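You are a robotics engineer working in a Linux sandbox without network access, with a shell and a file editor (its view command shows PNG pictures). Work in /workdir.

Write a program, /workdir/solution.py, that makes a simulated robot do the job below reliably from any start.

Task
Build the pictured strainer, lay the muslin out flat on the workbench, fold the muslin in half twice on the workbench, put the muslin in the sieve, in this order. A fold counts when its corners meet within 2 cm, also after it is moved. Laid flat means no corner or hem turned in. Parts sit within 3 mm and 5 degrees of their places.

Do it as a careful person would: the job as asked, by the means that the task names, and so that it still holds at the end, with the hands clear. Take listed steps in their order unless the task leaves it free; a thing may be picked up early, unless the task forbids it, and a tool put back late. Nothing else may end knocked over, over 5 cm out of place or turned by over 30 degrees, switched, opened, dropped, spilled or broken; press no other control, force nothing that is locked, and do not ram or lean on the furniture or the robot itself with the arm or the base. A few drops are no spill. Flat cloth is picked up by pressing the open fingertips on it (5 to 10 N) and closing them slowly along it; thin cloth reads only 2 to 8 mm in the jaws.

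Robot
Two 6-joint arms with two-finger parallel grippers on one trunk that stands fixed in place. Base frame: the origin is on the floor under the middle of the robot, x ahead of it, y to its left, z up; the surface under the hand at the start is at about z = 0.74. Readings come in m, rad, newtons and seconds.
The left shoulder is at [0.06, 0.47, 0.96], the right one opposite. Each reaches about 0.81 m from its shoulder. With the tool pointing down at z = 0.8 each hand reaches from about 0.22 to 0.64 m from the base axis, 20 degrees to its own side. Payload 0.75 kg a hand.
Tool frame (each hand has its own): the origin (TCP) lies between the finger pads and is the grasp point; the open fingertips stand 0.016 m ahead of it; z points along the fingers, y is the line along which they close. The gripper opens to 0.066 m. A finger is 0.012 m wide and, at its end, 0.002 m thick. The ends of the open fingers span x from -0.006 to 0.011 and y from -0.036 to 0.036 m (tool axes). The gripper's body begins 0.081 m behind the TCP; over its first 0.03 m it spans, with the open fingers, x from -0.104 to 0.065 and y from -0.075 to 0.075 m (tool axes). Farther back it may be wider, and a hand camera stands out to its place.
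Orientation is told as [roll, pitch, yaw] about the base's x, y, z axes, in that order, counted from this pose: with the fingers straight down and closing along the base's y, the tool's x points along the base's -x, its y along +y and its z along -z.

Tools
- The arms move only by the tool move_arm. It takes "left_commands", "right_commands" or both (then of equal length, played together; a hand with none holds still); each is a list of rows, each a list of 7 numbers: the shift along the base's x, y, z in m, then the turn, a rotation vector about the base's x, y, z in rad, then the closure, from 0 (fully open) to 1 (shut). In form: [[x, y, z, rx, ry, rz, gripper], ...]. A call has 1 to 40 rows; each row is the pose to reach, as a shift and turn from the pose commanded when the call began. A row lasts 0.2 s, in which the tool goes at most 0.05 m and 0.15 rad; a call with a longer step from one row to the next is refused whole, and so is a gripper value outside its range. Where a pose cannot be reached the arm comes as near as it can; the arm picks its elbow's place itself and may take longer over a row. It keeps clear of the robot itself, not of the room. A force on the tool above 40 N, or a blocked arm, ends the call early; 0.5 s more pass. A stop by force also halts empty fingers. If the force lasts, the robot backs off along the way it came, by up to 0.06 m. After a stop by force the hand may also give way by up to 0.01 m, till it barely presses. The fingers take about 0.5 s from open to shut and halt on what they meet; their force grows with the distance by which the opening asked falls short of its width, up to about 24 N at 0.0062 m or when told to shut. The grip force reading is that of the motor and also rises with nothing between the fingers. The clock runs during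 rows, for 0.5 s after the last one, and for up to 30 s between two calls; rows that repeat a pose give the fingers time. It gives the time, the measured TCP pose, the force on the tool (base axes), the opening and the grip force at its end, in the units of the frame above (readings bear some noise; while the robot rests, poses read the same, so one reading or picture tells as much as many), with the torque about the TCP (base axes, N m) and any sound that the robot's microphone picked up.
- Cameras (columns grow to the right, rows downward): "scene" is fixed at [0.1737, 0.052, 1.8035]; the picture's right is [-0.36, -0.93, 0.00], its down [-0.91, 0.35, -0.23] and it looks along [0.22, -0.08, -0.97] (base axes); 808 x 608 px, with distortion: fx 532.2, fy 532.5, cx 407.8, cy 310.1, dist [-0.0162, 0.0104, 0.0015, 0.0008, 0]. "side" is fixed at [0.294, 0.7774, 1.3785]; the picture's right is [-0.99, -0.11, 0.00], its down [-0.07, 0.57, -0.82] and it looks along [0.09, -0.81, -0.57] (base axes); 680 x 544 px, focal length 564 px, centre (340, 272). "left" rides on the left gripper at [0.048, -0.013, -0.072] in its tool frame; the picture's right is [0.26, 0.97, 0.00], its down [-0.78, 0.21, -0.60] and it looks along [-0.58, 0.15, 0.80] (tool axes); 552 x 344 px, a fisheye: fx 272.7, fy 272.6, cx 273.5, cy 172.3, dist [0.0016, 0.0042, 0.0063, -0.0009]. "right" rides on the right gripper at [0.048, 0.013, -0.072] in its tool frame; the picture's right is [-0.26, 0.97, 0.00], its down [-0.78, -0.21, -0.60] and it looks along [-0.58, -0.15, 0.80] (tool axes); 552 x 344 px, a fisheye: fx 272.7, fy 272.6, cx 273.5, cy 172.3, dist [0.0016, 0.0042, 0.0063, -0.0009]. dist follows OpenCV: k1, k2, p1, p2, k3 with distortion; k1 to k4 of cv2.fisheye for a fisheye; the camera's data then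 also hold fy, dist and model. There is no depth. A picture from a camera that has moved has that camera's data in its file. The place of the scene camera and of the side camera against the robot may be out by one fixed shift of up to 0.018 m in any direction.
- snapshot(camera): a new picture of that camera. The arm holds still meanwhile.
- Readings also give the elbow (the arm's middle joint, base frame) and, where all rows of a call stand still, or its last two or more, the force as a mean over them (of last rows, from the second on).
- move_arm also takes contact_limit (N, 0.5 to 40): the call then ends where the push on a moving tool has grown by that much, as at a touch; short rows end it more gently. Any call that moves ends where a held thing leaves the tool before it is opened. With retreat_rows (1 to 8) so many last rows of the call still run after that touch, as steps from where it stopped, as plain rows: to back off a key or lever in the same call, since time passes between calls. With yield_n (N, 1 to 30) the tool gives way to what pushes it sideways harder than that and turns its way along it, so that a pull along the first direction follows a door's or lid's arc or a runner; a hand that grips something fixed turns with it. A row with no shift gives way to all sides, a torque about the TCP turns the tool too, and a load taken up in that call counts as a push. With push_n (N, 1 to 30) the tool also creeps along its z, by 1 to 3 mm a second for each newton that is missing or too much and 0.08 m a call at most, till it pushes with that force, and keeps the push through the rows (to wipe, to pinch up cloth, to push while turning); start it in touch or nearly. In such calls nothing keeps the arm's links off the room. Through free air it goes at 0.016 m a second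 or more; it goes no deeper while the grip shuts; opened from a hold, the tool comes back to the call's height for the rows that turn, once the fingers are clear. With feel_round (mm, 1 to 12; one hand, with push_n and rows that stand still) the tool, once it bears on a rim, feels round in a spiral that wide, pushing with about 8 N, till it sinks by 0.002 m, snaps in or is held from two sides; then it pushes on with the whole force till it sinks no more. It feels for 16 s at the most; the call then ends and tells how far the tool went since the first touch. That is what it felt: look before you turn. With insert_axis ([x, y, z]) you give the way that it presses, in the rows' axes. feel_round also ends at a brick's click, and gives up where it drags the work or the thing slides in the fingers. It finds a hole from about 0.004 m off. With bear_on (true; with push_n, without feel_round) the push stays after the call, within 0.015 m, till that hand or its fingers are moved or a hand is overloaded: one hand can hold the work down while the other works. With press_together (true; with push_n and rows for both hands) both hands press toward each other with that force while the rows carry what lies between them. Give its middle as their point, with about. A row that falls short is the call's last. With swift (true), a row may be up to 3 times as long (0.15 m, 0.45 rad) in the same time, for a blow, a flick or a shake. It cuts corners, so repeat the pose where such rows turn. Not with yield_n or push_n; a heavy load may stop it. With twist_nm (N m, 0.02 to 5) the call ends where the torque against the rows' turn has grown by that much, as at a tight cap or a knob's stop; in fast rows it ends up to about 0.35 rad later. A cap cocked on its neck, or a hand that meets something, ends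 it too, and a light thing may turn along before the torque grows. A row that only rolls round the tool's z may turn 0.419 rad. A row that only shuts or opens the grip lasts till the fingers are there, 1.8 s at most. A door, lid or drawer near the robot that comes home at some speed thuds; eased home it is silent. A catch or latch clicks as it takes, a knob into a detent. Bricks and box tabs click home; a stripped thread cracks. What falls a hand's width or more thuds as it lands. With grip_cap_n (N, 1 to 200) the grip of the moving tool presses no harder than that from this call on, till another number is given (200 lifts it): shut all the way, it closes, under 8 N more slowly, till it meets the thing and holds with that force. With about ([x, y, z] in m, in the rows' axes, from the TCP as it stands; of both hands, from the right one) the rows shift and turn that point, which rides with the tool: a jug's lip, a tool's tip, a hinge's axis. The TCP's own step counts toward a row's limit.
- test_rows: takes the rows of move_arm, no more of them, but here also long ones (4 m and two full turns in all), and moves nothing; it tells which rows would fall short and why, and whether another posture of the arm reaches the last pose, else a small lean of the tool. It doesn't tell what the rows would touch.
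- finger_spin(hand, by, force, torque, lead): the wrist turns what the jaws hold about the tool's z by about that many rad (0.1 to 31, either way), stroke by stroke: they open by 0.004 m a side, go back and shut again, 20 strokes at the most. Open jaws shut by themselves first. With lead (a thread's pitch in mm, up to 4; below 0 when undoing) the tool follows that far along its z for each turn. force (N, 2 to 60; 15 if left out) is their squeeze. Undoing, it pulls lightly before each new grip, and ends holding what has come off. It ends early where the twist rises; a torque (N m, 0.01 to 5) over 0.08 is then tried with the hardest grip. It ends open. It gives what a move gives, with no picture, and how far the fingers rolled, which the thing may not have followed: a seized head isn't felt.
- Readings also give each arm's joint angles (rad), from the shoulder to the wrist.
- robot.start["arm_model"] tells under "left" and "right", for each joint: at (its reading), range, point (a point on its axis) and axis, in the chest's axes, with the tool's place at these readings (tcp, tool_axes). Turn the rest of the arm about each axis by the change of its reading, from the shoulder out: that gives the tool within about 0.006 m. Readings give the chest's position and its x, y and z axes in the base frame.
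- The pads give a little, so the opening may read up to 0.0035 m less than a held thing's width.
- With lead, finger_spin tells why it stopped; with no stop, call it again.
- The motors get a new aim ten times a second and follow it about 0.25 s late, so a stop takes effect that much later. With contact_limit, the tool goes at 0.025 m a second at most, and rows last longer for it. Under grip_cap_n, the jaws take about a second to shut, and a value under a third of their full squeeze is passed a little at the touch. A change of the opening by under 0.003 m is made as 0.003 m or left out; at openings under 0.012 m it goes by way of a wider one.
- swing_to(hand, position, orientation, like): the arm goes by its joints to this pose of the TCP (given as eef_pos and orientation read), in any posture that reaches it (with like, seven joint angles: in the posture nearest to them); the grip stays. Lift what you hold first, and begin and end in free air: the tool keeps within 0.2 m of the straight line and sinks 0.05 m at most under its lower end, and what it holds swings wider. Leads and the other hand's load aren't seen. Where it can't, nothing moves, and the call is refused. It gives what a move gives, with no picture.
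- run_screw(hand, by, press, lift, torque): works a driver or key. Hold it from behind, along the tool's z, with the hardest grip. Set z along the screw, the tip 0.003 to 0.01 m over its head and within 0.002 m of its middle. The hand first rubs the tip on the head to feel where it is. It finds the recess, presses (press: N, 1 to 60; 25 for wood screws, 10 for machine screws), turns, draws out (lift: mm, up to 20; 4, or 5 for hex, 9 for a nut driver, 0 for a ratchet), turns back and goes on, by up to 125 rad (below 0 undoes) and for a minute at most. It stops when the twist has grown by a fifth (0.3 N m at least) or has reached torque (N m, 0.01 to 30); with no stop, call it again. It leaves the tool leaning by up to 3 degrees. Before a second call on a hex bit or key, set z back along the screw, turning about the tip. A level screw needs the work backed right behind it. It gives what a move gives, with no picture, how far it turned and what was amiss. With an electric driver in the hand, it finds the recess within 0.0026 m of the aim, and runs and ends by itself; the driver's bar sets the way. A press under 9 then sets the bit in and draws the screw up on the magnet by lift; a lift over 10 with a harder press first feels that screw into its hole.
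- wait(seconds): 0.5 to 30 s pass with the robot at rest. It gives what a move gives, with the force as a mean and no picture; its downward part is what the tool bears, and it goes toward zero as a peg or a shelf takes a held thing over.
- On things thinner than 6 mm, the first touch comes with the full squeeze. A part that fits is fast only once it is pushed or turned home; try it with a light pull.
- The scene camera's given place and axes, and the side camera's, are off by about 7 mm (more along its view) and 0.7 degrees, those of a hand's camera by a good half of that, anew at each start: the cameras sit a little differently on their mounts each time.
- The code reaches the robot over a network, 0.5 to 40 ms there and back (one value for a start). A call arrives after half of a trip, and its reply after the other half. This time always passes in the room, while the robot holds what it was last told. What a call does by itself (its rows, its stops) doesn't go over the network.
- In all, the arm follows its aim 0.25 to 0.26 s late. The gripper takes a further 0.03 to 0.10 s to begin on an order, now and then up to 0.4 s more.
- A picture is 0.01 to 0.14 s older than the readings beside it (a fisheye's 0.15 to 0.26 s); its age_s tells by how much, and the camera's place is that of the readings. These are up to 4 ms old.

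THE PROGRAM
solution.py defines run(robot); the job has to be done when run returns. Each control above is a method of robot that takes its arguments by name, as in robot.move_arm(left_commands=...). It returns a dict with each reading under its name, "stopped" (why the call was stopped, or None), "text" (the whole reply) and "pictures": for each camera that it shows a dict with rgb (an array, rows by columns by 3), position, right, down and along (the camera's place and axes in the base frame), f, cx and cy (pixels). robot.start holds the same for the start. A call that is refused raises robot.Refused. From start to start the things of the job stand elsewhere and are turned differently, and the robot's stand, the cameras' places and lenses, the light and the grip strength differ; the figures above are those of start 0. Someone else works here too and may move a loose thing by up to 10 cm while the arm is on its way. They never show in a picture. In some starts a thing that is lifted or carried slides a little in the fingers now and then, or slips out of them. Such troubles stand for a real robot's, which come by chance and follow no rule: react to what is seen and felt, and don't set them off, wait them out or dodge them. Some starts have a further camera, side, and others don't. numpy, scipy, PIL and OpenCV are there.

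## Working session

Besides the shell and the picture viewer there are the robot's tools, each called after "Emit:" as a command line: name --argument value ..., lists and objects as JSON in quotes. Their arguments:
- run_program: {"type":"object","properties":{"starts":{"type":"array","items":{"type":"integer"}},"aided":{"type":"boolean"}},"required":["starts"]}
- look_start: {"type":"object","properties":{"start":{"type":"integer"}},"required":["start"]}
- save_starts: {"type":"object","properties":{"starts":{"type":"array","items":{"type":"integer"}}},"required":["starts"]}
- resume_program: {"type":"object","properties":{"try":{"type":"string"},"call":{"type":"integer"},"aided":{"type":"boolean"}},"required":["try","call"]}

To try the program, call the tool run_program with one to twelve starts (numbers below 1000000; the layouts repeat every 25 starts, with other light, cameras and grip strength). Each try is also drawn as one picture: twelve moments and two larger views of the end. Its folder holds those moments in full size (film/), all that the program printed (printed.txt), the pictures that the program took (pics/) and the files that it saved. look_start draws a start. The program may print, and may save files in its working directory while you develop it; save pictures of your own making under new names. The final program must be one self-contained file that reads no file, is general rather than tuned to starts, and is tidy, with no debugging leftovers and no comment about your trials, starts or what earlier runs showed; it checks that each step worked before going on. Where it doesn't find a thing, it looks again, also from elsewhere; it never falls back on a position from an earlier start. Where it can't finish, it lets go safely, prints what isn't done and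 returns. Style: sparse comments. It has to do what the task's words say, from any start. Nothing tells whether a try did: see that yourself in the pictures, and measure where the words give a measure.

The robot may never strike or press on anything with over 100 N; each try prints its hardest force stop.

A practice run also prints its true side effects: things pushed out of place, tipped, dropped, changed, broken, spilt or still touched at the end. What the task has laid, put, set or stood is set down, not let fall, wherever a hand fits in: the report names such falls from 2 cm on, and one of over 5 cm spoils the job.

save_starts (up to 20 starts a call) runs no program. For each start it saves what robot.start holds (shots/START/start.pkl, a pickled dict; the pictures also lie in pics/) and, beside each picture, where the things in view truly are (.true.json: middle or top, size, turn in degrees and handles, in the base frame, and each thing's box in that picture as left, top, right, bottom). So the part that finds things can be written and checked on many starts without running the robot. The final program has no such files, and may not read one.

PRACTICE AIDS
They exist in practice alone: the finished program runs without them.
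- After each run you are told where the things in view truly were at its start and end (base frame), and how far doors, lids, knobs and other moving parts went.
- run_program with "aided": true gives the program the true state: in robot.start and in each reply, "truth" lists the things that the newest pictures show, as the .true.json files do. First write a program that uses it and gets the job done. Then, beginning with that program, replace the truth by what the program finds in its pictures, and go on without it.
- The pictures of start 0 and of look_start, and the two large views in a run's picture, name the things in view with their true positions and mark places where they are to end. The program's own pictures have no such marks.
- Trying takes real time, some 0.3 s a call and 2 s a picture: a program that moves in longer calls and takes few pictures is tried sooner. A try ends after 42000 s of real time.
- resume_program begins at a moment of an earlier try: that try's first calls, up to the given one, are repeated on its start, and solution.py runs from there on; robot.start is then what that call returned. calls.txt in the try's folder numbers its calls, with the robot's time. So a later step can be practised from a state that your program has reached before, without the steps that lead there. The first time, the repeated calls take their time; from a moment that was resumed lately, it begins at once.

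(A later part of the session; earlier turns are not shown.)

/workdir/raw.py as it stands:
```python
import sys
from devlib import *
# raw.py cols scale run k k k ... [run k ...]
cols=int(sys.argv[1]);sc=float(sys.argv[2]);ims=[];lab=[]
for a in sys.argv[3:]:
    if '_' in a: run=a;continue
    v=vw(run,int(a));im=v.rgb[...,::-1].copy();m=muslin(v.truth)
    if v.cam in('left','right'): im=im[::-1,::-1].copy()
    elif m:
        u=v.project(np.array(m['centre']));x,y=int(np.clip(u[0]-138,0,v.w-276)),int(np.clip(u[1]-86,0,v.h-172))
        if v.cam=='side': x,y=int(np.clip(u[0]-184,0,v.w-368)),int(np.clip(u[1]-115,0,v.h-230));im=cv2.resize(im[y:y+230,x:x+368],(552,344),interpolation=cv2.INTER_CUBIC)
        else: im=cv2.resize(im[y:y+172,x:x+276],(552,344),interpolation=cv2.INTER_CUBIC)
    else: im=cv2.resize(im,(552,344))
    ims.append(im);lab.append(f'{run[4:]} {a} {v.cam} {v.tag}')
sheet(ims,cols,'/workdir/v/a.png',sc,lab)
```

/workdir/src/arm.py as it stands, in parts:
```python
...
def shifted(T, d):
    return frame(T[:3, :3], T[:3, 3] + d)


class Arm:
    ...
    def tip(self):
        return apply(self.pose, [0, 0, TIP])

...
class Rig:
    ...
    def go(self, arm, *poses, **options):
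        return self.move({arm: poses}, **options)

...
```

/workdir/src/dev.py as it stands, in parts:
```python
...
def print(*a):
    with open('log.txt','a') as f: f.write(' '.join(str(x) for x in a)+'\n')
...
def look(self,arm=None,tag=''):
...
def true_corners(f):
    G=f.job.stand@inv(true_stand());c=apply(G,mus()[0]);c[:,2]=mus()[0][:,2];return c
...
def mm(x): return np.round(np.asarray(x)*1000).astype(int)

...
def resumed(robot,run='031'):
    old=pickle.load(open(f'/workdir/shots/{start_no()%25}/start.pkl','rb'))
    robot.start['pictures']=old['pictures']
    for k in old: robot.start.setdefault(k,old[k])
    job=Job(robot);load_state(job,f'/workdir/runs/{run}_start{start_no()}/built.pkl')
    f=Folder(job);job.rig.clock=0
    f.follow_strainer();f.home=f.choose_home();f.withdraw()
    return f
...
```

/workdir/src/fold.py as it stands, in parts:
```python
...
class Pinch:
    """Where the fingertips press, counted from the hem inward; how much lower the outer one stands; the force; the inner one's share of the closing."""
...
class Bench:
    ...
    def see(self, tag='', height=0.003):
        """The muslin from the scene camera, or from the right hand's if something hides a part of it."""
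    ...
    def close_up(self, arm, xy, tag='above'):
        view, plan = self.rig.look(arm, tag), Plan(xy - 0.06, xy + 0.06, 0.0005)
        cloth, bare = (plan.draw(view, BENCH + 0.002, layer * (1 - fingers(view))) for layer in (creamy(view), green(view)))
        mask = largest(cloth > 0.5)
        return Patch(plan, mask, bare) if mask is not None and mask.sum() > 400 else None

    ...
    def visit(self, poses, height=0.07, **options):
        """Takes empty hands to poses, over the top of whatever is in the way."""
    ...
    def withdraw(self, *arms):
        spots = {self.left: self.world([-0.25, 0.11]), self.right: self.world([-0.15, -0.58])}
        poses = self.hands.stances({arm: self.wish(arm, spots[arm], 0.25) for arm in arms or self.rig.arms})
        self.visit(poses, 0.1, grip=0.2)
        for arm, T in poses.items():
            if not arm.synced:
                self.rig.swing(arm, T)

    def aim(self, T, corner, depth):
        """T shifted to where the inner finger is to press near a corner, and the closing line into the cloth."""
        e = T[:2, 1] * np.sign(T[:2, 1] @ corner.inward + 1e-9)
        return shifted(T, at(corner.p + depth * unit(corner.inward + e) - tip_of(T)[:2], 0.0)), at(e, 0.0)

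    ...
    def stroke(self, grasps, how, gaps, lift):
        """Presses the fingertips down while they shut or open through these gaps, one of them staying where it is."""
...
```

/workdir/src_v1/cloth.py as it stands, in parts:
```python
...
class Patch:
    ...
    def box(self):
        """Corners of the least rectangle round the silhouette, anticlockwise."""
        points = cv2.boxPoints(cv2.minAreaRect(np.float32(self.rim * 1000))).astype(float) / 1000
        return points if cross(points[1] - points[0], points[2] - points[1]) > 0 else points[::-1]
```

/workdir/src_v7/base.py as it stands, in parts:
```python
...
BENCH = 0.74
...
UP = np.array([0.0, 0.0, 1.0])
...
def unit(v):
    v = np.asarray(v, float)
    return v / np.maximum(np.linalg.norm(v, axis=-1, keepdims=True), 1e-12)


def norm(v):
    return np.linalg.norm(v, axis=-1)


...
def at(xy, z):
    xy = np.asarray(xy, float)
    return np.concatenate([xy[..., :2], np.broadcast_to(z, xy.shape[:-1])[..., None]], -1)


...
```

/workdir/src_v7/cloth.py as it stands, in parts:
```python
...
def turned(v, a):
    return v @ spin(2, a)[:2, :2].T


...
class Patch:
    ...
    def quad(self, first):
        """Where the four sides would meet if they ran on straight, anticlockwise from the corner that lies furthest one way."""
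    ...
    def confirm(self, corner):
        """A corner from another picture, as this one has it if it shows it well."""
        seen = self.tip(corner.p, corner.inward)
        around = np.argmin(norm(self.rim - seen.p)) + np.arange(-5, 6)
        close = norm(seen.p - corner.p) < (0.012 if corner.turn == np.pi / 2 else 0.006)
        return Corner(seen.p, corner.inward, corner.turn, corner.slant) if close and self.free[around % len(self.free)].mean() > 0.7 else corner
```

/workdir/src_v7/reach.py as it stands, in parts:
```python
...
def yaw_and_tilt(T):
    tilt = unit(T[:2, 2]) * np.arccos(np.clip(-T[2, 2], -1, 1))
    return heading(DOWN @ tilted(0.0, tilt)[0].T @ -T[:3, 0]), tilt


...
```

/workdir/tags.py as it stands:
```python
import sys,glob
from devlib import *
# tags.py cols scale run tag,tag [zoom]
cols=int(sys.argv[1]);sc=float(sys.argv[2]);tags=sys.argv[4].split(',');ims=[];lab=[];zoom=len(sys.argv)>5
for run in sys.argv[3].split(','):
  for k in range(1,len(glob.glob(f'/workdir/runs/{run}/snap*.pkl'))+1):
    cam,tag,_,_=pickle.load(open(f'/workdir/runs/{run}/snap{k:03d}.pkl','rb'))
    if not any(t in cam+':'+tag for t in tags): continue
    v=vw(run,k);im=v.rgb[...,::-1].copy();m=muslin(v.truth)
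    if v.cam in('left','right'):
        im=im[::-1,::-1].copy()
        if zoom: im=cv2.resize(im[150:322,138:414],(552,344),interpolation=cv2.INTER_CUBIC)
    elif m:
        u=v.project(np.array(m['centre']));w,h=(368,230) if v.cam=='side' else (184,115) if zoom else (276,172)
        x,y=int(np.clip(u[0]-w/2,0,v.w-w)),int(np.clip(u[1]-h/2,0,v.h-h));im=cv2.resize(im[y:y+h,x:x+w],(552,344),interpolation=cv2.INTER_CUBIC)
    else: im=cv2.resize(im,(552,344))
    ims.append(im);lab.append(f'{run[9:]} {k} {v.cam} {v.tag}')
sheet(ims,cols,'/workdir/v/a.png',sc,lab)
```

```bash
cd /workdir && cat src/arm.py; cat src/cloth.py
```

```text
HAND = 0.2
UPPER, FORE, KINK = np.hypot(0.06, 0.3), 0.3, np.arctan2(0.06, 0.3)
LOW = np.array([-2.9, -1.7, 0.45, -2.9, -1.7, -2.9])
HIGH = np.array([2.9, 1.19, 2.95, 2.9, 2.1, 2.9])
STICTION = np.array([3.0, 18.0, 7.0, 1.0, 4.0, 3.5]) * 1e-3
STIFFNESS = np.array([60.0, 150.0, 330.0, 30.0, 60.0, 30.0])
PAD = np.array([0.0025, 0.0, 0.0])


def spin(axis, a):
    c, s = np.cos(a), np.sin(a)
    return np.array([[c, 0, s], [0, 1, 0], [-s, 0, c]] if axis == 1 else [[c, -s, 0], [s, c, 0], [0, 0, 1]])


def between(A, B, t):
    return frame(rot(t * rotvec(B[:3, :3] @ A[:3, :3].T)) @ A[:3, :3], A[:3, 3] + t * (B[:3, 3] - A[:3, 3]))


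def apart(A, B):
    return norm(B[:3, 3] - A[:3, 3]), norm(rotvec(B[:3, :3] @ A[:3, :3].T))


def shifted(T, d):
    return frame(T[:3, :3], T[:3, 3] + d)


class Arm:
    """One arm's kinematics and state. Poses are those of the pads' middle, with the joints' errors taken out."""

    def __init__(self, name, start):
        self.name, self.side = name, 1 if name == 'left' else -1
        self.shoulder = np.array(start['arm_model'][name]['point'][1]) + start['chest position']
        self.errors = np.zeros(6)
        self.read(start)
        self.aim, self.synced = self.told, False
        self.bias, self.stiction, self.drag = np.array([0, 0.005, 0.002, 0, 0.001, 0]), STICTION.copy(), np.zeros(6)
        self.grip = float(np.clip(1 - self.width / GAPE, 0, 1))
        self.mount = self.nominal = inv(self.pose) @ View(start['pictures'][name]).pose

    def read(self, reply):
        n, s = self.name, -self.side
        self.told = told = frame(Rotation.from_euler('xyz', reply[n + '_orientation']).as_matrix() @ DOWN, reply[n + '_eef_pos'])
        joints = np.array(reply[n + '_joint angles'])[[0, 1, 3, 4, 5, 6]] * [s, 1, 1, s, 1, s]
        self.q = self.ik(shifted(told, told[:3, :3] @ PAD), joints)
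        if np.abs(self.q - joints).max() > 0.02:
            self.q = joints
        self.force = np.array(reply[n + '_force'])
        self.width = reply[n + '_width']

    def chain(self, q):
        """Shoulder, elbow and wrist points, and the tool's pose."""
        R = spin(2, q[0]) @ spin(1, q[1])
        elbow = self.shoulder + R @ [0.06, 0.0, 0.3]
        R = R @ spin(1, q[2])
        wrist = elbow + FORE * R[:, 2]
        R = R @ spin(2, q[3]) @ spin(1, q[4]) @ spin(2, q[5])
        return np.array([self.shoulder, elbow, wrist]), frame(R, wrist + R @ (PAD + [0, 0, HAND]))

    def fk(self, q):
        return self.chain(q)[1]

    def ik(self, T, near=None):
        near, most = (np.zeros(6), 2.3) if near is None else (near, np.pi / 2)
        w = apply(T, -PAD - [0, 0, HAND]) - self.shoulder
        bend = np.arccos(np.clip((w @ w - UPPER ** 2 - FORE ** 2) / (2 * UPPER * FORE), -1, 1))
        lift = np.arctan2(np.hypot(w[0], w[1]), w[2]) - np.arctan2(FORE * np.sin(bend), UPPER + FORE * np.cos(bend))
        M = (spin(2, heading(w)) @ spin(1, lift + bend)).T @ T[:3, :3]
        pitch, roll = np.arccos(np.clip(M[2, 2], -1, 1)), np.arctan2(M[1, 2], M[0, 2])
        if abs(wrap(roll - near[3])) > most:
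            pitch, roll = -pitch, roll + np.pi
        roll = near[3] + wrap(roll - near[3])
        twist = heading(((spin(2, roll) @ spin(1, pitch)).T @ M)[:, 0])
        return np.array([heading(w), lift - KINK, bend + KINK, roll, pitch, near[5] + wrap(twist - near[5])])

    def reaches(self, T, margin=0.0):
        q = self.ik(T) - self.errors
        return bool(np.all(q > LOW + margin) and np.all(q < HIGH - margin) and (q[4] > 0.3 or abs(np.sin(q[3]) * np.sin(q[4])) < 0.04))

    def awkward(self, R, p):
        """A cost for each of many poses: infinite out of range, and growing as the wrist straightens out of the arm's plane."""
        w = p - R @ (PAD + [0, 0, HAND]) - self.shoulder
        bend = np.arccos(np.clip((norm(w) ** 2 - UPPER ** 2 - FORE ** 2) / (2 * UPPER * FORE), -1, 1))
        lift = np.arctan2(norm(w[:, :2]), w[:, 2]) - np.arctan2(FORE * np.sin(bend), UPPER + FORE * np.cos(bend))
        out = at(unit(w[:, :2]), 0.0)
        forearm = np.sin(lift + bend)[:, None] * out + np.cos(lift + bend)[:, None] * UP
        across = np.cross(UP, out)
        aside, under, along = (np.sum(R[:, :, 2] * axis, -1) for axis in (across, np.cross(across, forearm), forearm))
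        pitch, roll = np.arccos(np.clip(along, -1, 1)), np.abs(np.arctan2(aside, under))
        fine = (lift - KINK - self.errors[1] < HIGH[1]) & (pitch < HIGH[4] - 0.1) & (((pitch > 0.38) & (roll < 1.9)) | (np.abs(aside) < 0.012))
        return np.where(fine, np.maximum(0.6 - pitch, 0) + 0.3 * np.maximum(roll - 0.8, 0), np.inf)

    @property
    def pose(self):
        return self.fk(self.q + self.errors)

    @property
    def p(self):
        return self.pose[:3, 3]

    @property
    def tip(self):
        return apply(self.pose, [0, 0, TIP])

    def sag(self, q):
        """How far the command must lead the joints against gravity."""
        joints, T = self.chain(q)
        out = np.hypot(*(np.vstack([joints, T[:3, 3]]) - self.shoulder)[:, :2].T)
        hand = 0.65 * out[2] + 0.35 * out[3]
        return -np.array([0, 0.032 * out[1] + 0.013 * out[2] + 0.04 * hand, 0.006 * out[2] + 0.018 * hand - 0.024 * out[1], 0, 0, 0])

    def strain(self, q, force):
        """How far the command must lead the joints for the hand to push with a force."""
        torque = np.array([(self.fk(q + d) - self.fk(q))[:3, 3] @ force for d in np.eye(6) * 1e-6]) / 1e-6
        return torque / STIFFNESS

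    def guess_aim(self, stuck):
        """After a stop or a row that fell short, the commanded pose can only be guessed from the joints."""
        C = self.fk(self.q + self.sag(self.q) + self.bias + stuck * self.stiction * self.drag)
        self.aim, self.synced = shifted(C, -C[:3, :3] @ PAD), False

    def commands(self, poses, forces=None):
        """What to command so that the hand passes through these poses; also the joints' last goals and directions."""
        q, drag, out = self.q, np.zeros(6), []
        lead = self.ik(shifted(self.aim, self.aim[:3, :3] @ PAD), q) - q - self.sag(q) - self.bias
        lead = np.clip(lead, -self.stiction, self.stiction)
        for k, T in enumerate(poses):
            goal = self.ik(T, q + self.errors) - self.errors
            ahead = goal if forces is None else self.ik(shifted(T, 0.002 * unit(forces[k] - 1e-6 * UP)), q + self.errors) - self.errors
            drag, q = np.where(np.abs(ahead - q) > 0.001, np.sign(ahead - q), drag), np.where(np.abs(goal - q) > 0.001, goal, q)
            c = q + self.sag(q) + self.bias + np.where(drag == 0, lead, self.stiction * drag)
            C = self.fk(c if forces is None else c + self.strain(q, forces[k]))
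            out.append(shifted(C, -C[:3, :3] @ PAD))
        return out, q, drag

    def row(self, T, grip):
        return np.r_[(T - self.aim)[:3, 3], rotvec(T[:3, :3] @ self.aim[:3, :3].T), grip].tolist()

    def learn(self, start, goal, drag, gain):
        """Updates the friction model from where the joints came to rest in free air."""
        miss = gain * np.clip(goal - self.q, -0.6 * STICTION - 0.002, 0.6 * STICTION + 0.002) * (drag != 0)
        turned = (drag * self.drag < 0) * np.where(np.abs(goal - start) < 0.06, 0.5, 0.3)
        self.stiction = np.clip(self.stiction + turned * drag * miss, 0.4 * STICTION, 1.7 * STICTION)
        self.bias = np.clip(self.bias + (1 - turned) * miss, -0.01 - STICTION, 0.01 + STICTION)

    def bearing(self, p):
        return heading(np.asarray(p)[:2] - self.shoulder[:2])

    def hold(self, tip, yaw=None, lean=0.0, most=1.3):
        """Pose with the fingertips at a point and the closing line level, leaning out no more than the reach needs."""
        yaw = self.bearing(tip) if yaw is None else yaw
        out = 1.0 if abs(wrap(yaw - self.bearing(tip))) <= np.pi / 2 else -1.0
        for a in np.arange(lean, max(most, lean) + 0.001, 0.03):
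            R = spin(2, yaw) @ spin(1, -out * a) @ DOWN
            T = frame(R, tip - TIP * R[:, 2])
            if self.reaches(T):
                break
        return T

    def body(self, q):
        """Balls that cover the arm and hand: middles and radii."""
        joints, T = self.chain(q)
        t = np.linspace(0, 1, 7)[:, None]
        hand = [[0, 0, 0], [0, 0, -0.05], [0, 0, -0.1], [0, 0, -0.15], [-0.08, 0, -0.1], [0.05, 0, -0.085],
                [0, 0.055, -0.1], [0, -0.055, -0.1]]
        balls = np.vstack([joints[0] + t * (joints[1] - joints[0]), joints[1] + t * (joints[2] - joints[1]), apply(T, hand)])
        return balls, np.array([0.06] * 7 + [0.045] * 7 + [0.02, 0.04, 0.055, 0.05, 0.04, 0.025, 0.03, 0.03])

    def hides(self, eye, points, q=None):
        """Which points the arm hides from an eye."""
        balls, radii = self.body(self.q + self.errors if q is None else q)
        ray = np.asarray(points) - eye
        t = np.clip((balls - eye) @ ray.T / np.sum(ray * ray, -1), 0, 1)
        return np.any(norm(eye + t[..., None] * ray - balls[:, None]) < radii[:, None], 0)


class Rig:
    """Moves the arms and takes pictures."""

    def __init__(self, robot):
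        self.robot = robot
        self.left, self.right = self.arms = Arm('left', robot.start), Arm('right', robot.start)
        self.scene_pose, self.halted = None, False

    def other(self, arm):
        return self.left if arm is self.right else self.right

    def take(self, reply):
        for arm in self.arms:
            arm.read(reply)
        return reply

    def play(self, plans, grips=None, forces=None, gain=0.8, **options):
        """Plays one pose a row for each arm in plans; grips and forces give its closures and pushes by row."""
        grips, forces = grips or {}, forces or {}
        aims = {arm: arm.commands(poses, forces.get(arm)) for arm, poses in plans.items()}
        starts = {arm: arm.q for arm in plans}
        reply = self.send({arm: list(zip(aims[arm][0], grips.get(arm, [arm.grip] * len(plans[arm])))) for arm in plans}, **options)
        for arm, (_, goal, drag) in aims.items():
            free = gain and arm not in forces and not self.halted
            if free and arm.synced:
                arm.learn(starts[arm], goal, drag, gain)
            arm.drag = np.where(drag == 0, arm.drag, drag)
            if free and not arm.synced and np.all(drag[:3] != 0):
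                arm.guess_aim(1.0)
        return reply

    def send(self, rows, dogged=False, swift=False):
        """Commands rows of pose and closure. It goes on after a row that falls short, and when dogged after a stop too."""
        done, count, mishaps = 0, len(next(iter(rows.values()))), 0
        while done < count:
            part, owners = {arm: [(arm.aim, arm.grip)] for arm in rows}, []
            for i in range(done, count):
                steps = [apart(part[arm][-1][0], rows[arm][i][0]) for arm in rows]
                n = int(np.ceil(max(max(d / 0.049, w / 0.147, 1e-3) for d, w in steps) / (3 if swift else 1)))
                if len(owners) + n > 40:
                    break
                for arm, way in part.items():
                    way += [(between(way[-1][0], rows[arm][i][0], j / n), rows[arm][i][1]) for j in range(1, n + 1)]
                owners += [i] * n
            commands = {arm.name + '_commands': [arm.row(*row) for row in way[1:]] for arm, way in part.items()}
            reply = self.take(self.robot.move_arm(**commands, **({'swift': True} if swift else {})))
            short = [arm for arm in rows if arm.name + ' hand out of reach' in reply['text']]
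            self.halted = bool(reply['stopped'] or short)
            row = self.halted and re.search(r'row (\d+)', reply['stopped'] or reply['text'].split('out of reach')[1])
            last = min(int(row[1]), len(owners)) if row else len(owners)
            for arm, way in part.items():
                arm.aim, arm.grip = way[last]
                if reply['stopped'] or arm in short:
                    arm.guess_aim(0.0 if reply['stopped'] else 0.5)
            done, mishaps = owners[last - 1] + 1, mishaps + self.halted
            if mishaps > 8 or (reply['stopped'] and not dogged):
                break
        return reply

    def allows(self, arm, poses):
        """Whether the robot would follow these poses, which it doesn't where it comes too near itself."""
        rows = [arm.row(T, arm.grip) for T in arm.commands(poses)[0]]
        return 'would fall short' not in self.robot.test_rows(**{arm.name + '_commands': rows})['text']

    def swing(self, arm, T):
        """Goes to a pose by an absolute command, so that the commanded pose is known again."""
        aim = arm.commands([T])[0][0]
        q = arm.ik(T) * [-arm.side, 1, 1, -arm.side, 1, -arm.side]
        angles = Rotation.from_matrix(aim[:3, :3] @ DOWN).as_euler('xyz')
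        self.take(self.robot.swing_to(hand=arm.name, position=aim[:3, 3].tolist(), orientation=angles.tolist(),
                                      like=np.insert(q, 2, 0.0).tolist()))
        arm.aim, arm.synced = aim, True

    def press(self, goals, newtons, rows=3):
        """Pushes straight down with hands that bear on something at about these poses."""
        forces = -UP * np.linspace(0, newtons, rows + 1)[1:, None]
        return self.play({arm: [T] * rows for arm, T in goals.items()}, forces={arm: forces for arm in goals})

    def move(self, paths, step=0.04, grip=None, rest=0, **options):
        """Leads each arm in paths through its poses; the arms pass them together and ease into the last."""
        paths = {arm: [arm.pose, *poses] for arm, poses in paths.items()}
        count = len(next(iter(paths.values())))
        spans = [max(max(d / step, w / max(0.125, 3 * step - 0.02), 1e-6) for d, w in (apart(*p[i:i + 2]) for p in paths.values()))
                 for i in range(count - 1)]
        marks = np.r_[0, np.cumsum(spans)]
        ease = [e for e in (0.5, 0.12) if e < 0.7 * marks[-1] and e * step > 0.002]
        top = marks[-1] - (ease[0] if ease else 0)
        times = [*np.linspace(0, top, int(np.ceil(top)) + 1)[1:], *(marks[-1] - np.array([*ease[1:], 0] if ease else []))]
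        times += [marks[-1]] * rest
        index = np.clip(np.searchsorted(marks, times) - 1, 0, count - 2)
        plans = {arm: [between(p[i], p[i + 1], (t - marks[i]) / spans[i]) for i, t in zip(index, times)]
                 for arm, p in paths.items()}
        return self.play(plans, None if grip is None else {arm: [grip] * len(times) for arm in plans}, **options)

    def go(self, arm, *poses, **options):
        return self.move({arm: poses}, **options)

    def ease_down(self, arm, goal):
        """Comes down to a pose so that every joint arrives turning as it would on the further way down."""
        q = arm.ik(goal, arm.q)
        turn = arm.ik(shifted(goal, -0.012 * UP), q) - q
        turn += np.where(turn < -1e-4, -0.007, 0.007)
        return self.play({arm: [arm.fk(q - turn * t) for t in (1, 1, 1, 0.8, 0.6, 0.4, 0.25, 0.13, 0.05, 0)]}, gain=0.55)

    def settle(self, goals, within=0.001, tries=3):
        """Corrects what is left between the hands and their goals."""
        for _ in range(tries):
            off = {arm: [T] for arm, T in goals.items() if apart(arm.pose, T)[0] > within or apart(arm.pose, T)[1] > 12 * within}
            if not off:
                break
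            self.move(off)

    def jaws(self, widths, rows=1, **options):
        """Opens or shuts hands to these widths, evenly over so many rows."""
        ramps = {arm: np.linspace(arm.grip, np.clip(1 - w / GAPE, 0, 1), rows + 1)[1:] for arm, w in widths.items()}
        return self.send({arm: [(arm.aim, g) for g in ramp] for arm, ramp in ramps.items()}, **options)

    def wait(self, seconds):
        return self.take(self.robot.wait(seconds=seconds))

    def look(self, arm=None):
        """A picture from a hand's camera or the scene camera, with the camera's calibrated pose."""
        name = arm.name if arm else 'scene'
        view = View(self.robot.snapshot(camera=name)['pictures'][name])
        if arm:
            view.pose = arm.pose @ arm.mount
        elif self.scene_pose is not None:
            view.pose = self.scene_pose
        return view


SIDE = 0.272


def cross(a, b):
    return a[..., 0] * b[..., 1] - a[..., 1] * b[..., 0]


def turned(v, a):
    return v @ spin(2, a)[:2, :2].T


def creamy(view):
    """How much each pixel looks like the muslin rather than the bench, the wood or the robot."""
    a, b, light = tints(view).transpose(2, 0, 1)
    return ramp(a, 0.04, 0.18) * ramp(a - 0.5 * b, 0.44, 0.36) * ramp(light - 3 * b, -1.1, -0.7)


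def green(view):
    return ramp(tints(view)[..., 0], 0.13, 0.07)


def largest(mask):
    labels, n = ndimage.label(cv2.morphologyEx(mask.astype(np.uint8), cv2.MORPH_OPEN, np.ones((3, 3), np.uint8)))
    return ndimage.binary_fill_holes(labels == 1 + np.argmax(np.bincount(labels.ravel())[1:])) if n else None


class Corner:
    """A point of a silhouette, the direction into the cloth, the outline's turn there, and the slant at which to pinch it."""

    def __init__(self, p, inward, turn=np.pi / 2, slant=0.0):
        self.p, self.inward, self.turn, self.slant = p, inward, turn, slant

    def slanted(self, slant):
        return Corner(self.p, self.inward, self.turn, slant)


class Patch:
    """The muslin's silhouette, as an anticlockwise line of points a millimetre apart; free marks those beside bare bench."""

    def __init__(self, plan, mask, bare):
        self.plan, self.mask, self.bare, self.area = plan, np.float32(mask), np.float32(bare * ~mask), mask.sum() * plan.step ** 2
        self.middle = plan.world(np.argwhere(mask).mean(0)[::-1])
        rim = max(cv2.findContours(mask.astype(np.uint8), cv2.RETR_EXTERNAL, cv2.CHAIN_APPROX_NONE)[0], key=len)[:, 0]
        rim = ndimage.gaussian_filter1d(plan.world(rim), 1.5, axis=0, mode='wrap')
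        rim = rim if cross(rim, np.roll(rim, -1, 0)).sum() > 0 else rim[::-1]
        rim = np.vstack([rim, rim[:1]])
        run = np.r_[0, np.cumsum(norm(np.diff(rim, axis=0)))]
        self.rim = np.stack([np.interp(np.arange(0, run[-1], 0.001), run, rim[:, k]) for k in (0, 1)], -1)
        self.along = unit(np.roll(self.rim, -4, 0) - np.roll(self.rim, 4, 0))
        outside = self.rim + 0.005 * self.along[:, ::-1] * [1, -1]
        self.free = sample(self.bare, plan.cell(outside)[None], cv2.BORDER_CONSTANT)[0] > 0.5

    def corners(self, n=15, least=0.5):
        back, ahead = np.roll(self.rim, n, 0) - self.rim, np.roll(self.rim, -n, 0) - self.rim
        turn = np.arctan2(cross(-back, ahead), np.sum(-back * ahead, -1))
        peaks = np.flatnonzero((turn == ndimage.maximum_filter1d(turn, 2 * n - 5, mode='wrap')) & (turn > least))
        return [Corner(self.rim[i], unit(unit(back[i]) + unit(ahead[i])), turn[i]) for i in peaks]

    def edge(self, a, b, reach, trim=0.15):
        """The points of the outline that run along the middle of a line."""
        way = unit(b - a)
        share = (self.rim - a) @ way / norm(b - a)
        return self.rim[self.free & (np.abs(share - 0.5) < 0.5 - trim) & (np.abs(cross(way, self.rim - a)) < reach) & (self.along @ way > 0.8)]

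    def quad(self, first):
        """Where the four sides would meet if they ran on straight, anticlockwise from the corner that lies furthest one way."""
        box = cv2.boxPoints(cv2.minAreaRect(np.float32(self.rim * 1000))).astype(float) / 1000
        box = box if cross(box[1] - box[0], box[2] - box[1]) > 0 else box[::-1]
        box, lines = np.roll(box, -np.argmax(box @ first), 0), []
        for a, b in zip(box, np.roll(box, -1, 0)):
            points = self.edge(a, b, 0.05)
            fit = cv2.fitLine(np.float32((points if len(points) > 30 else np.array([a, b])) * 1000), cv2.DIST_L1, 0, 0.01, 0.01).ravel()
            lines.append((fit[2:].astype(float) / 1000, fit[:2].astype(float)))
        return np.array([p + d * cross(q - p, e) / cross(d, e) for (p, d), (q, e) in zip(lines, lines[-1:] + lines[:-1])])

    def square(self, first):
        """The square that the cloth would fill if it lay flat, anticlockwise from the corner that lies furthest one way."""
        rim, out = self.rim[::3], self.along[::3, ::-1] * [1, -1]

        def place(axis):
            s = rim @ axis
            ends = s.min() + SIDE / 2, s.max() - SIDE / 2
            middles = np.arange(min(ends) - 0.02, max(ends) + 0.02, 0.002)
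            beyond = np.abs(s - middles[:, None]) - SIDE / 2
            score = np.sum((np.abs(out @ axis) > 0.97) * (1 - 0.2 * out @ first) * np.exp(-(beyond / 0.004) ** 2) - (beyond > 0.007), 1)
            return score.max(), middles[np.argmax(score)] * axis

        angles = np.radians(np.arange(180))
        scores, middles = zip(*map(place, toward(angles).T))
        k = np.argmax(np.add(scores[:90], scores[90:]))
        middle, axes = middles[k] + middles[k + 90], SIDE / 2 * toward(angles[[k, k + 90]]).T

        def shape(x):
            return np.array([[1 + x[3], x[5] + x[2]], [x[5] - x[2], 1 + x[4]]]) @ axes

        def beyond(x):
            return (np.abs((rim - middle - x[:2]) @ inv(shape(x))).max(1) - 1) * SIDE / 2

        x, _ = solve(beyond, np.zeros(6), [0.01, 0.01, 0.05, 0.01, 0.01, 0.006], np.full(len(rim), 8e3), 0.005)
        box = middle + x[:2] + np.array([[1, 1], [-1, 1], [-1, -1], [1, -1]]) @ shape(x)
        return np.roll(box, -np.argmax(box @ first), 0)

    def align(self, box, reach, turn=1e-4, sides=(0, 1, 2, 3)):
        """A box moved so that some of its sides lie on the outline."""
        rows, misses, middle = [np.zeros(3)], [0.0], box.mean(0)
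        for k in sides:
            points, normal = self.edge(box[k], box[k - 3], reach, 0.07), turned(unit(box[k - 3] - box[k]), np.pi / 2)
            rows += [[*normal, cross(p - middle, normal)] for p in points]
            misses += list((points - box[k]) @ normal)
        x, rows = np.zeros(3), np.array(rows)
        for scale in (reach, 0.005):
            x, _ = solve(lambda x: rows @ x - misses, x, [reach / 2, reach / 2, turn], np.full(len(rows), 2e4), scale)
        return middle + x[:2] + turned(box - middle, x[2])

    def flaws(self, box, reach=SIDE / 2):
        """For each corner of a box, the side of a square as large as what the cloth lacks or has too much near it."""
        cells = np.stack(np.meshgrid(*[np.arange(-0.02, reach, 0.001)] * 2), -1)
        depth, out = cells.min(-1), []
        for k, p in enumerate(box):
            sides = box[[k - 1, k - 3]] - p
            filled, bare = (sample(layer, self.plan.cell(p + cells @ unit(sides))) for layer in (self.mask, self.bare))
            wrong = bare * (depth > 0.003 + 0.02 * cells.max(-1)) + filled * (depth < -0.005)
            out.append(0.001 * np.sqrt(np.sum(wrong * np.all(cells < norm(sides) / 2, -1))))
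        return np.array(out)

    def tip(self, p, inward):
        """The outermost point of the outline along a line through p."""
        return Corner(self.rim[np.argmin((self.rim - p) @ inward + 0.7 * np.abs(cross(inward, self.rim - p)))], inward)

    def tips(self, quad):
        return [self.tip(p, unit(unit(quad[k - 1] - p) + unit(quad[k - 3] - p))) for k, p in enumerate(quad)]

    def confirm(self, corner):
        """A corner from another picture, as this one has it if it shows it well."""
        seen = self.tip(corner.p, corner.inward)
        around = np.argmin(norm(self.rim - seen.p)) + np.arange(-5, 6)
        close = norm(seen.p - corner.p) < (0.012 if corner.turn == np.pi / 2 else 0.006)
        return Corner(seen.p, corner.inward, corner.turn, corner.slant) if close and self.free[around % len(self.free)].mean() > 0.7 else corner
```

```bash
cd /workdir; python3 raw.py 3 1 048_start3 132 133 134 048_start10 119 120 121 174 175 176 048_start7 120 121 122
```

```text
(no output)
```

View /workdir/v/a.png

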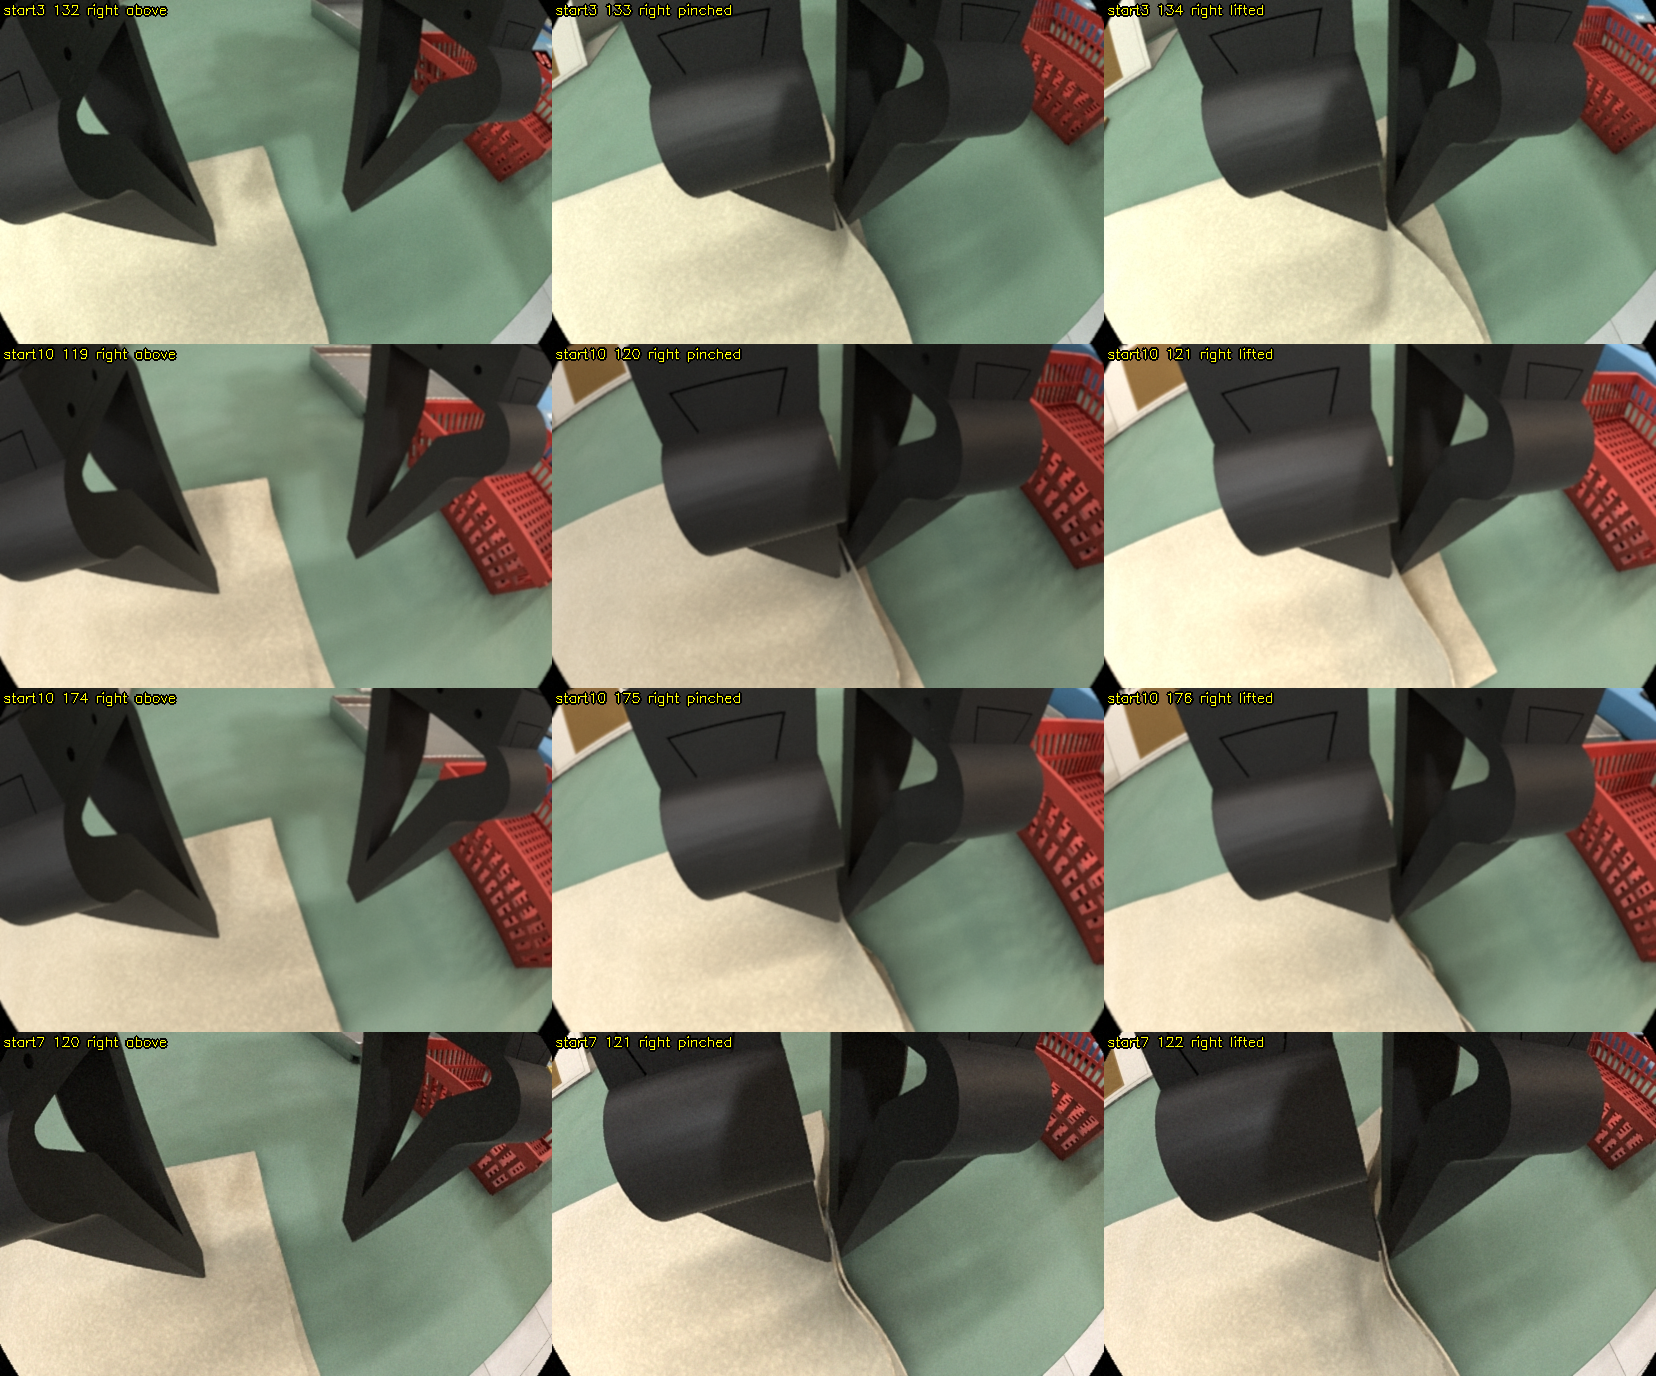

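```bash
cd /workdir; for p in "10 524" "7 391" "4 339" "3 472" "10 547" "7 414" "4 361"; do set -- $p; awk -v t=$2 '{for(i=1;i<=NF;i++) if($i ~ /^[0-9]+\.[0-9]+/){x=$i+0;break}} x>t-3 && x<t+2' runs/048_start$1/calls.txt | cut -c1-100; echo; done
cat > src/exp27.py <<'EOF'

DESIGNS=dict(D1=[Pinch(-0.005,0.035,0.001,9.0)],D2=[Pinch(-0.005,0.05,0.001,9.0)],D3=[Pinch(0.004,0.034,0.0,7.0),Pinch(0.003,0.034,0.0006,9.0)],
             D4=[Pinch(-0.006,0.04,0.0008,10.0,1.0)],D5=[Pinch(-0.005,0.028,0.001,18.0)],D6=[Pinch(-0.005,0.024,0.001,18.0,1.0)])
def attempt(f,name,corner):
    arm=f.right;hows=DESIGNS[name];how=hows[0]
    grasps=f.grasps({arm:corner},how)
    f.visit({arm: shifted(T, 0.03 * UP - 0.02 * at(T[:2, 2], 0.0) - 0.7 * how.inner * e) for arm, (T, e) in grasps.items()}, grip=0.2)
    near=f.close_up(arm,corner.p+0.02*corner.inward);corner=near.confirm(corner)
    T,e=grasps[arm]=f.aim(grasps[arm][0],corner,how.inner);ws=[]
    for how in hows:
        f.stroke(grasps,how,np.linspace(how.gap,0,9),0.008);ws.append(round(arm.width*1000,1))
        f.rig.look(arm,'pinched '+name)
    p,start=arm.tip[:2],arm.pose
    f.rig.go(arm,shifted(start,at(0.005*e[:2],0.028)),step=0.012)
    f.rig.look(arm,'lifted '+name)
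    print(name,ws,'lean',round(norm(yaw_and_tilt(start)[1]),2),mm(true_corners(f)[:,2]-BENCH))
    f.rig.go(arm,shifted(start,-0.004*UP),step=0.012)
    f.stroke(grasps,Pinch(how.inner-how.gap,how.inner,0,6.0,how.share),np.linspace(0,how.gap,9),0.04)
def run(robot):
    f=resumed(robot,'048');rig=f.rig;first=f.leftward-f.ahead
    try:
        for name,(k,t) in zip(ORDER,((1,.5),(0,.6),(0,.25),(3,.5),(1,.25),(0,.8))):
            patch=f.see('strip',0.004);box=patch.quad(first);a,b=box[k],box[k-3]
            try: attempt(f,name,patch.tip(a+t*(b-a),turned(unit(b-a),np.pi/2)))
            except Failure as e: print(name,e)
            f.withdraw(f.right)
    except Exception as e:
        import traceback;print('FAIL',repr(e),[(x.name,x.lineno) for x in traceback.extract_tb(e.__traceback__)])
ORDER='D3 D1 D4 D2 D6 D5'.split()
EOF
./mk.sh src/dev.py src/exp27.py
```

```text
390 521.6 s move_arm
391 524.1 s move_arm
392 524.1 s snapshot
393 524.2 s snapshot

277 388.5 s move_arm
278 391.1 s move_arm
279 391.1 s snapshot
280 391.2 s snapshot

262 336.7 s move_arm
263 339.3 s move_arm
264 339.3 s snapshot
265 339.3 s snapshot

306 469.6 s move_arm
307 472.2 s move_arm
308 472.2 s snapshot
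309 472.2 s snapshot

413 544.2 s move_arm
414 547.4 s move_arm
415 547.4 s snapshot
416 547.5 s snapshot

300 413.1 s move_arm
301 413.8 s swing_to
302 413.9 s snapshot
303 413.9 s snapshot

286 360.2 s move_arm
287 361.0 s swing_to
288 361.0 s snapshot
289 361.0 s snapshot
```

Emit:
resume_program --try "048_start7" --call 278 --aided true

```text
start 7: the program ran to its end; ended at 528 s after 97 calls; force stops 4, the hardest at 51 N; side effects: none; picture: runs/052_start7/film.png
truly, at the start (base frame, m): bamboo leg middle [0.333, 0.177, 0.81], turned 92.0 degrees; bamboo leg middle [0.335, 0.117, 0.81], turned 92.0 degrees; bamboo leg middle [0.338, 0.057, 0.81], turned 92.0 degrees; bamboo leg middle [0.341, -0.003, 0.81], turned 92.0 degrees; sieve middle [0.527, 0.3, 0.772], turned -179.0 degrees; muslin middle [0.421, -0.257, 0.759], its own corners [[0.503, -0.301, 0.753], [0.475, -0.23, 0.741], [0.354, -0.194, 0.743], [0.378, -0.354, 0.741]], 24% lying open; workbench top [0.62, -0.226, 0.74], turned 92.0 degrees; sieve top [0.527, 0.3, 0.772], turned 1.0 degrees; parts board middle [0.459, 0.152, 0.75], turned -88.0 degrees; drip stand middle [0.499, 0.034, 0.771], turned -88.0 degrees; basket middle [0.417, -0.605, 0.765], turned -88.0 degrees; steel platter middle [0.592, -0.598, 0.752], turned -88.0 degrees
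truly, at the end (base frame, m): bamboo leg middle [0.632, 0.18, 0.816], turned 152.0 degrees; bamboo leg middle [0.456, 0.175, 0.816], turned 96.0 degrees; bamboo leg middle [0.461, -0.001, 0.816], turned 79.0 degrees; bamboo leg middle [0.636, 0.004, 0.816], turned 39.0 degrees; sieve middle [0.546, 0.089, 0.883], turned -178.0 degrees; muslin middle [0.383, -0.279, 0.744], its own corners [[0.308, -0.389, 0.748], [0.334, -0.144, 0.741], [0.32, -0.159, 0.75], [0.321, -0.394, 0.75]], 45% lying open; workbench top [0.62, -0.226, 0.74], turned 92.0 degrees; sieve top [0.546, 0.089, 0.883], turned 92.0 degrees; basket middle [0.417, -0.605, 0.765], turned -88.0 degrees; parts board middle [0.459, 0.152, 0.75], turned -87.0 degrees; steel platter middle [0.592, -0.598, 0.752], turned -88.0 degrees; drip stand middle [0.546, 0.09, 0.771], turned -88.0 degrees; small balance middle [0.538, -0.815, 0.772], turned -88.0 degrees; yellow key middle [0.462, -0.869, 0.773], slid to -0.0 (shut 0.0, open 0.002)
truly, parts that move: yellow key slides from 0 (shut) to 2 (open) mm: -0 at the start, -0 to -0 on the way, -0 at the end
```

```bash
cd /workdir; cat runs/052_start7/log.txt; python3 tags.py 4 .85 052_start7 pinched,lifted z
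```

```text
strainer 0.64 [51 55] -1
D3 [2.0, 2.1] lean 0.02 [50  1 13 58]
D1 [7.5] lean 0.03 [ 4  1 11 10]
D4 [4.1] lean 0.03 [ 1 33 60  4]
D2 [2.3] lean 0.02 [ 1 11 45  5]
   STOP 489.7 stroke<attempt<_run_code<_ru in row 5 (right hand): the force on the tool
   STOP 491.2 stroke<attempt<_run_code<_ru in row 5 (right hand): the force on the tool
   STOP 492.3 stroke<attempt<_run_code<_ru in row 4 (right hand): the force on the tool
D6 [2.2] lean 0.06 [28  1 10 32]
   STOP 513.0 stroke<attempt<_run_code<_ru in row 13 (right hand): the force on the too
D5 [2.4] lean 0.03 [32  1  9 50]
```

View /workdir/v/a.png

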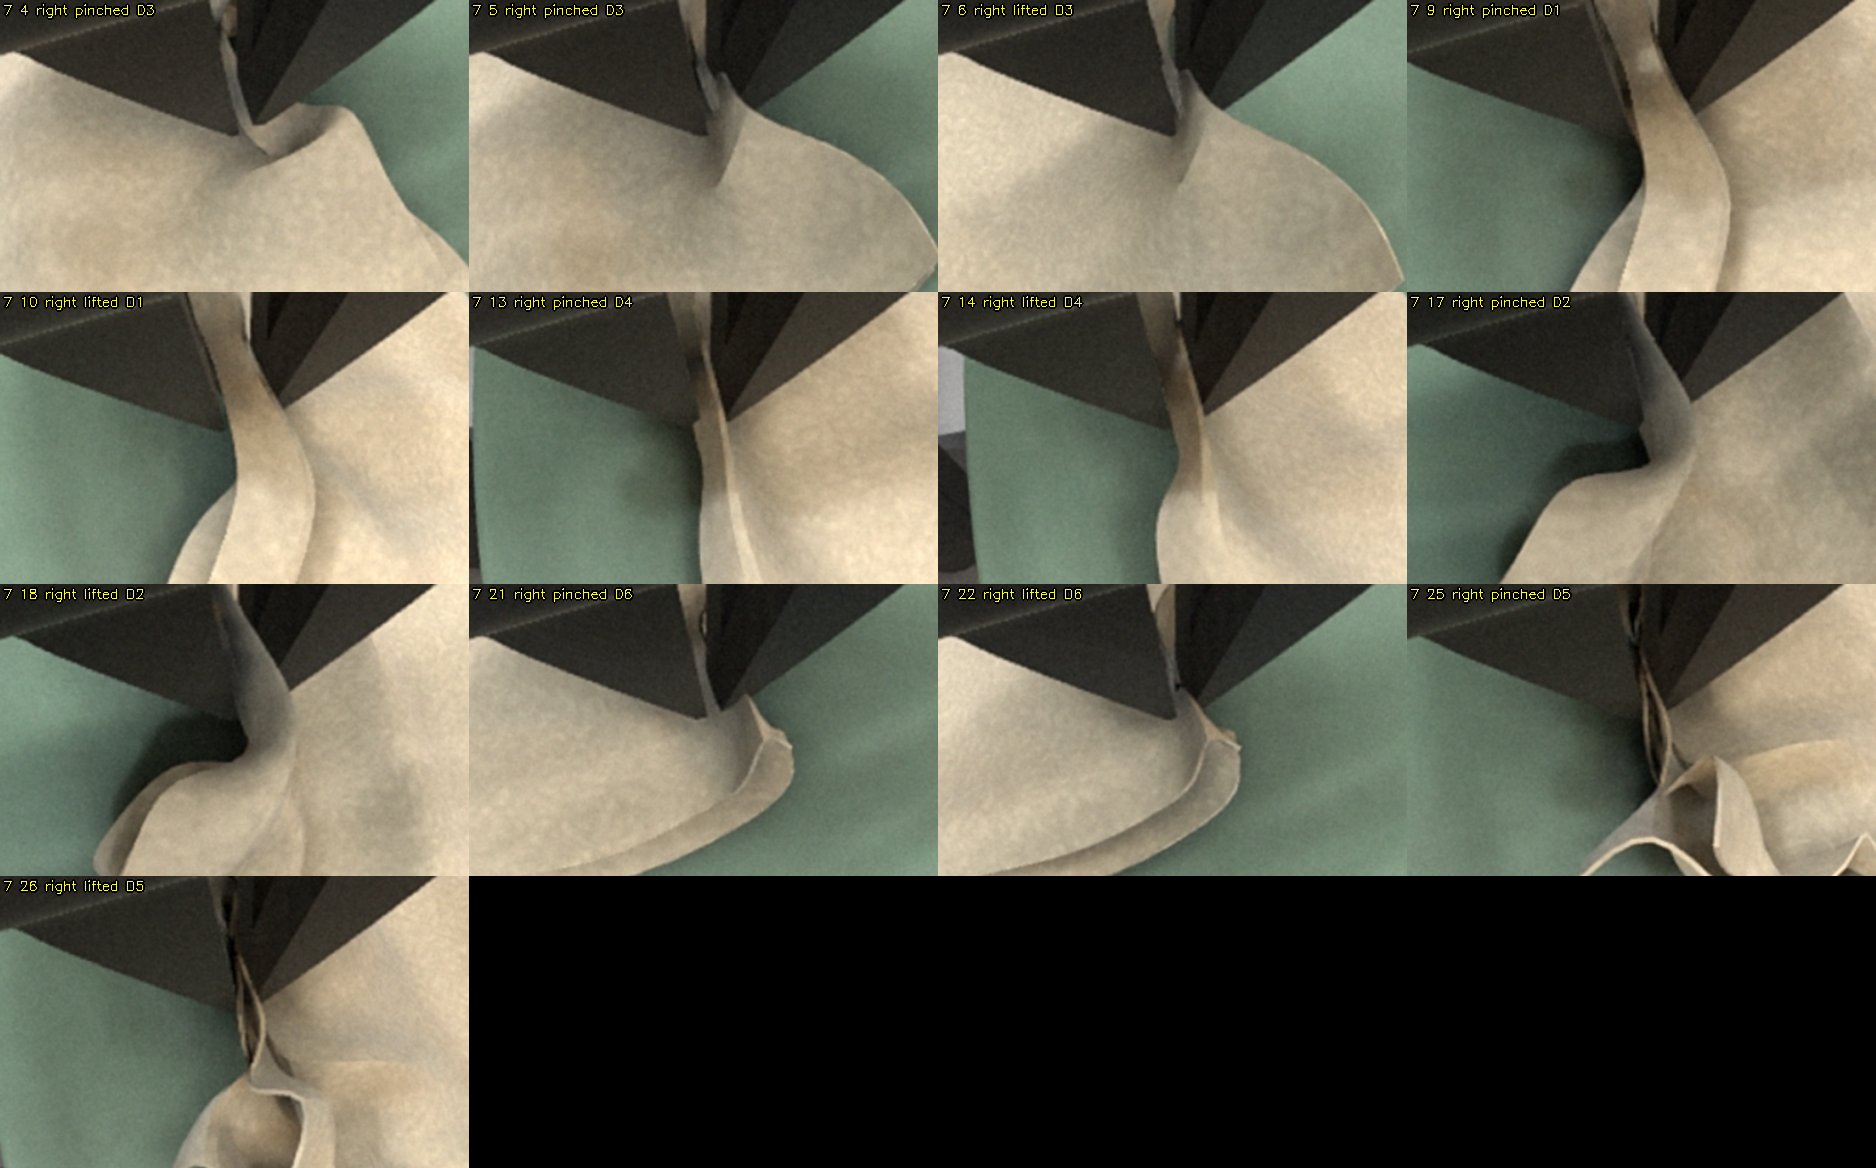

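```bash
cd /workdir && cat >> src/exp27.py <<'EOF'
DESIGNS.update(E1=[Pinch(-0.005,0.024,0.001,9.0)],E2=[Pinch(-0.005,0.024,0.0005,10.0,1.0)],E3=[Pinch(-0.005,0.03,0.001,12.0)],E4=[Pinch(-0.005,0.024,0.0007,12.0,0.5)],E5=[Pinch(-0.005,0.018,0.001,10.0)])
ORDER='E1 E2 E5 E4 E3 D1'.split()
EOF
./mk.sh src/dev.py src/exp27.py; awk '$2>350 && $2<353' runs/048_start10/calls.txt
```

```text
262 352.5 s move_arm
263 352.5 s snapshot
264 352.5 s snapshot
```

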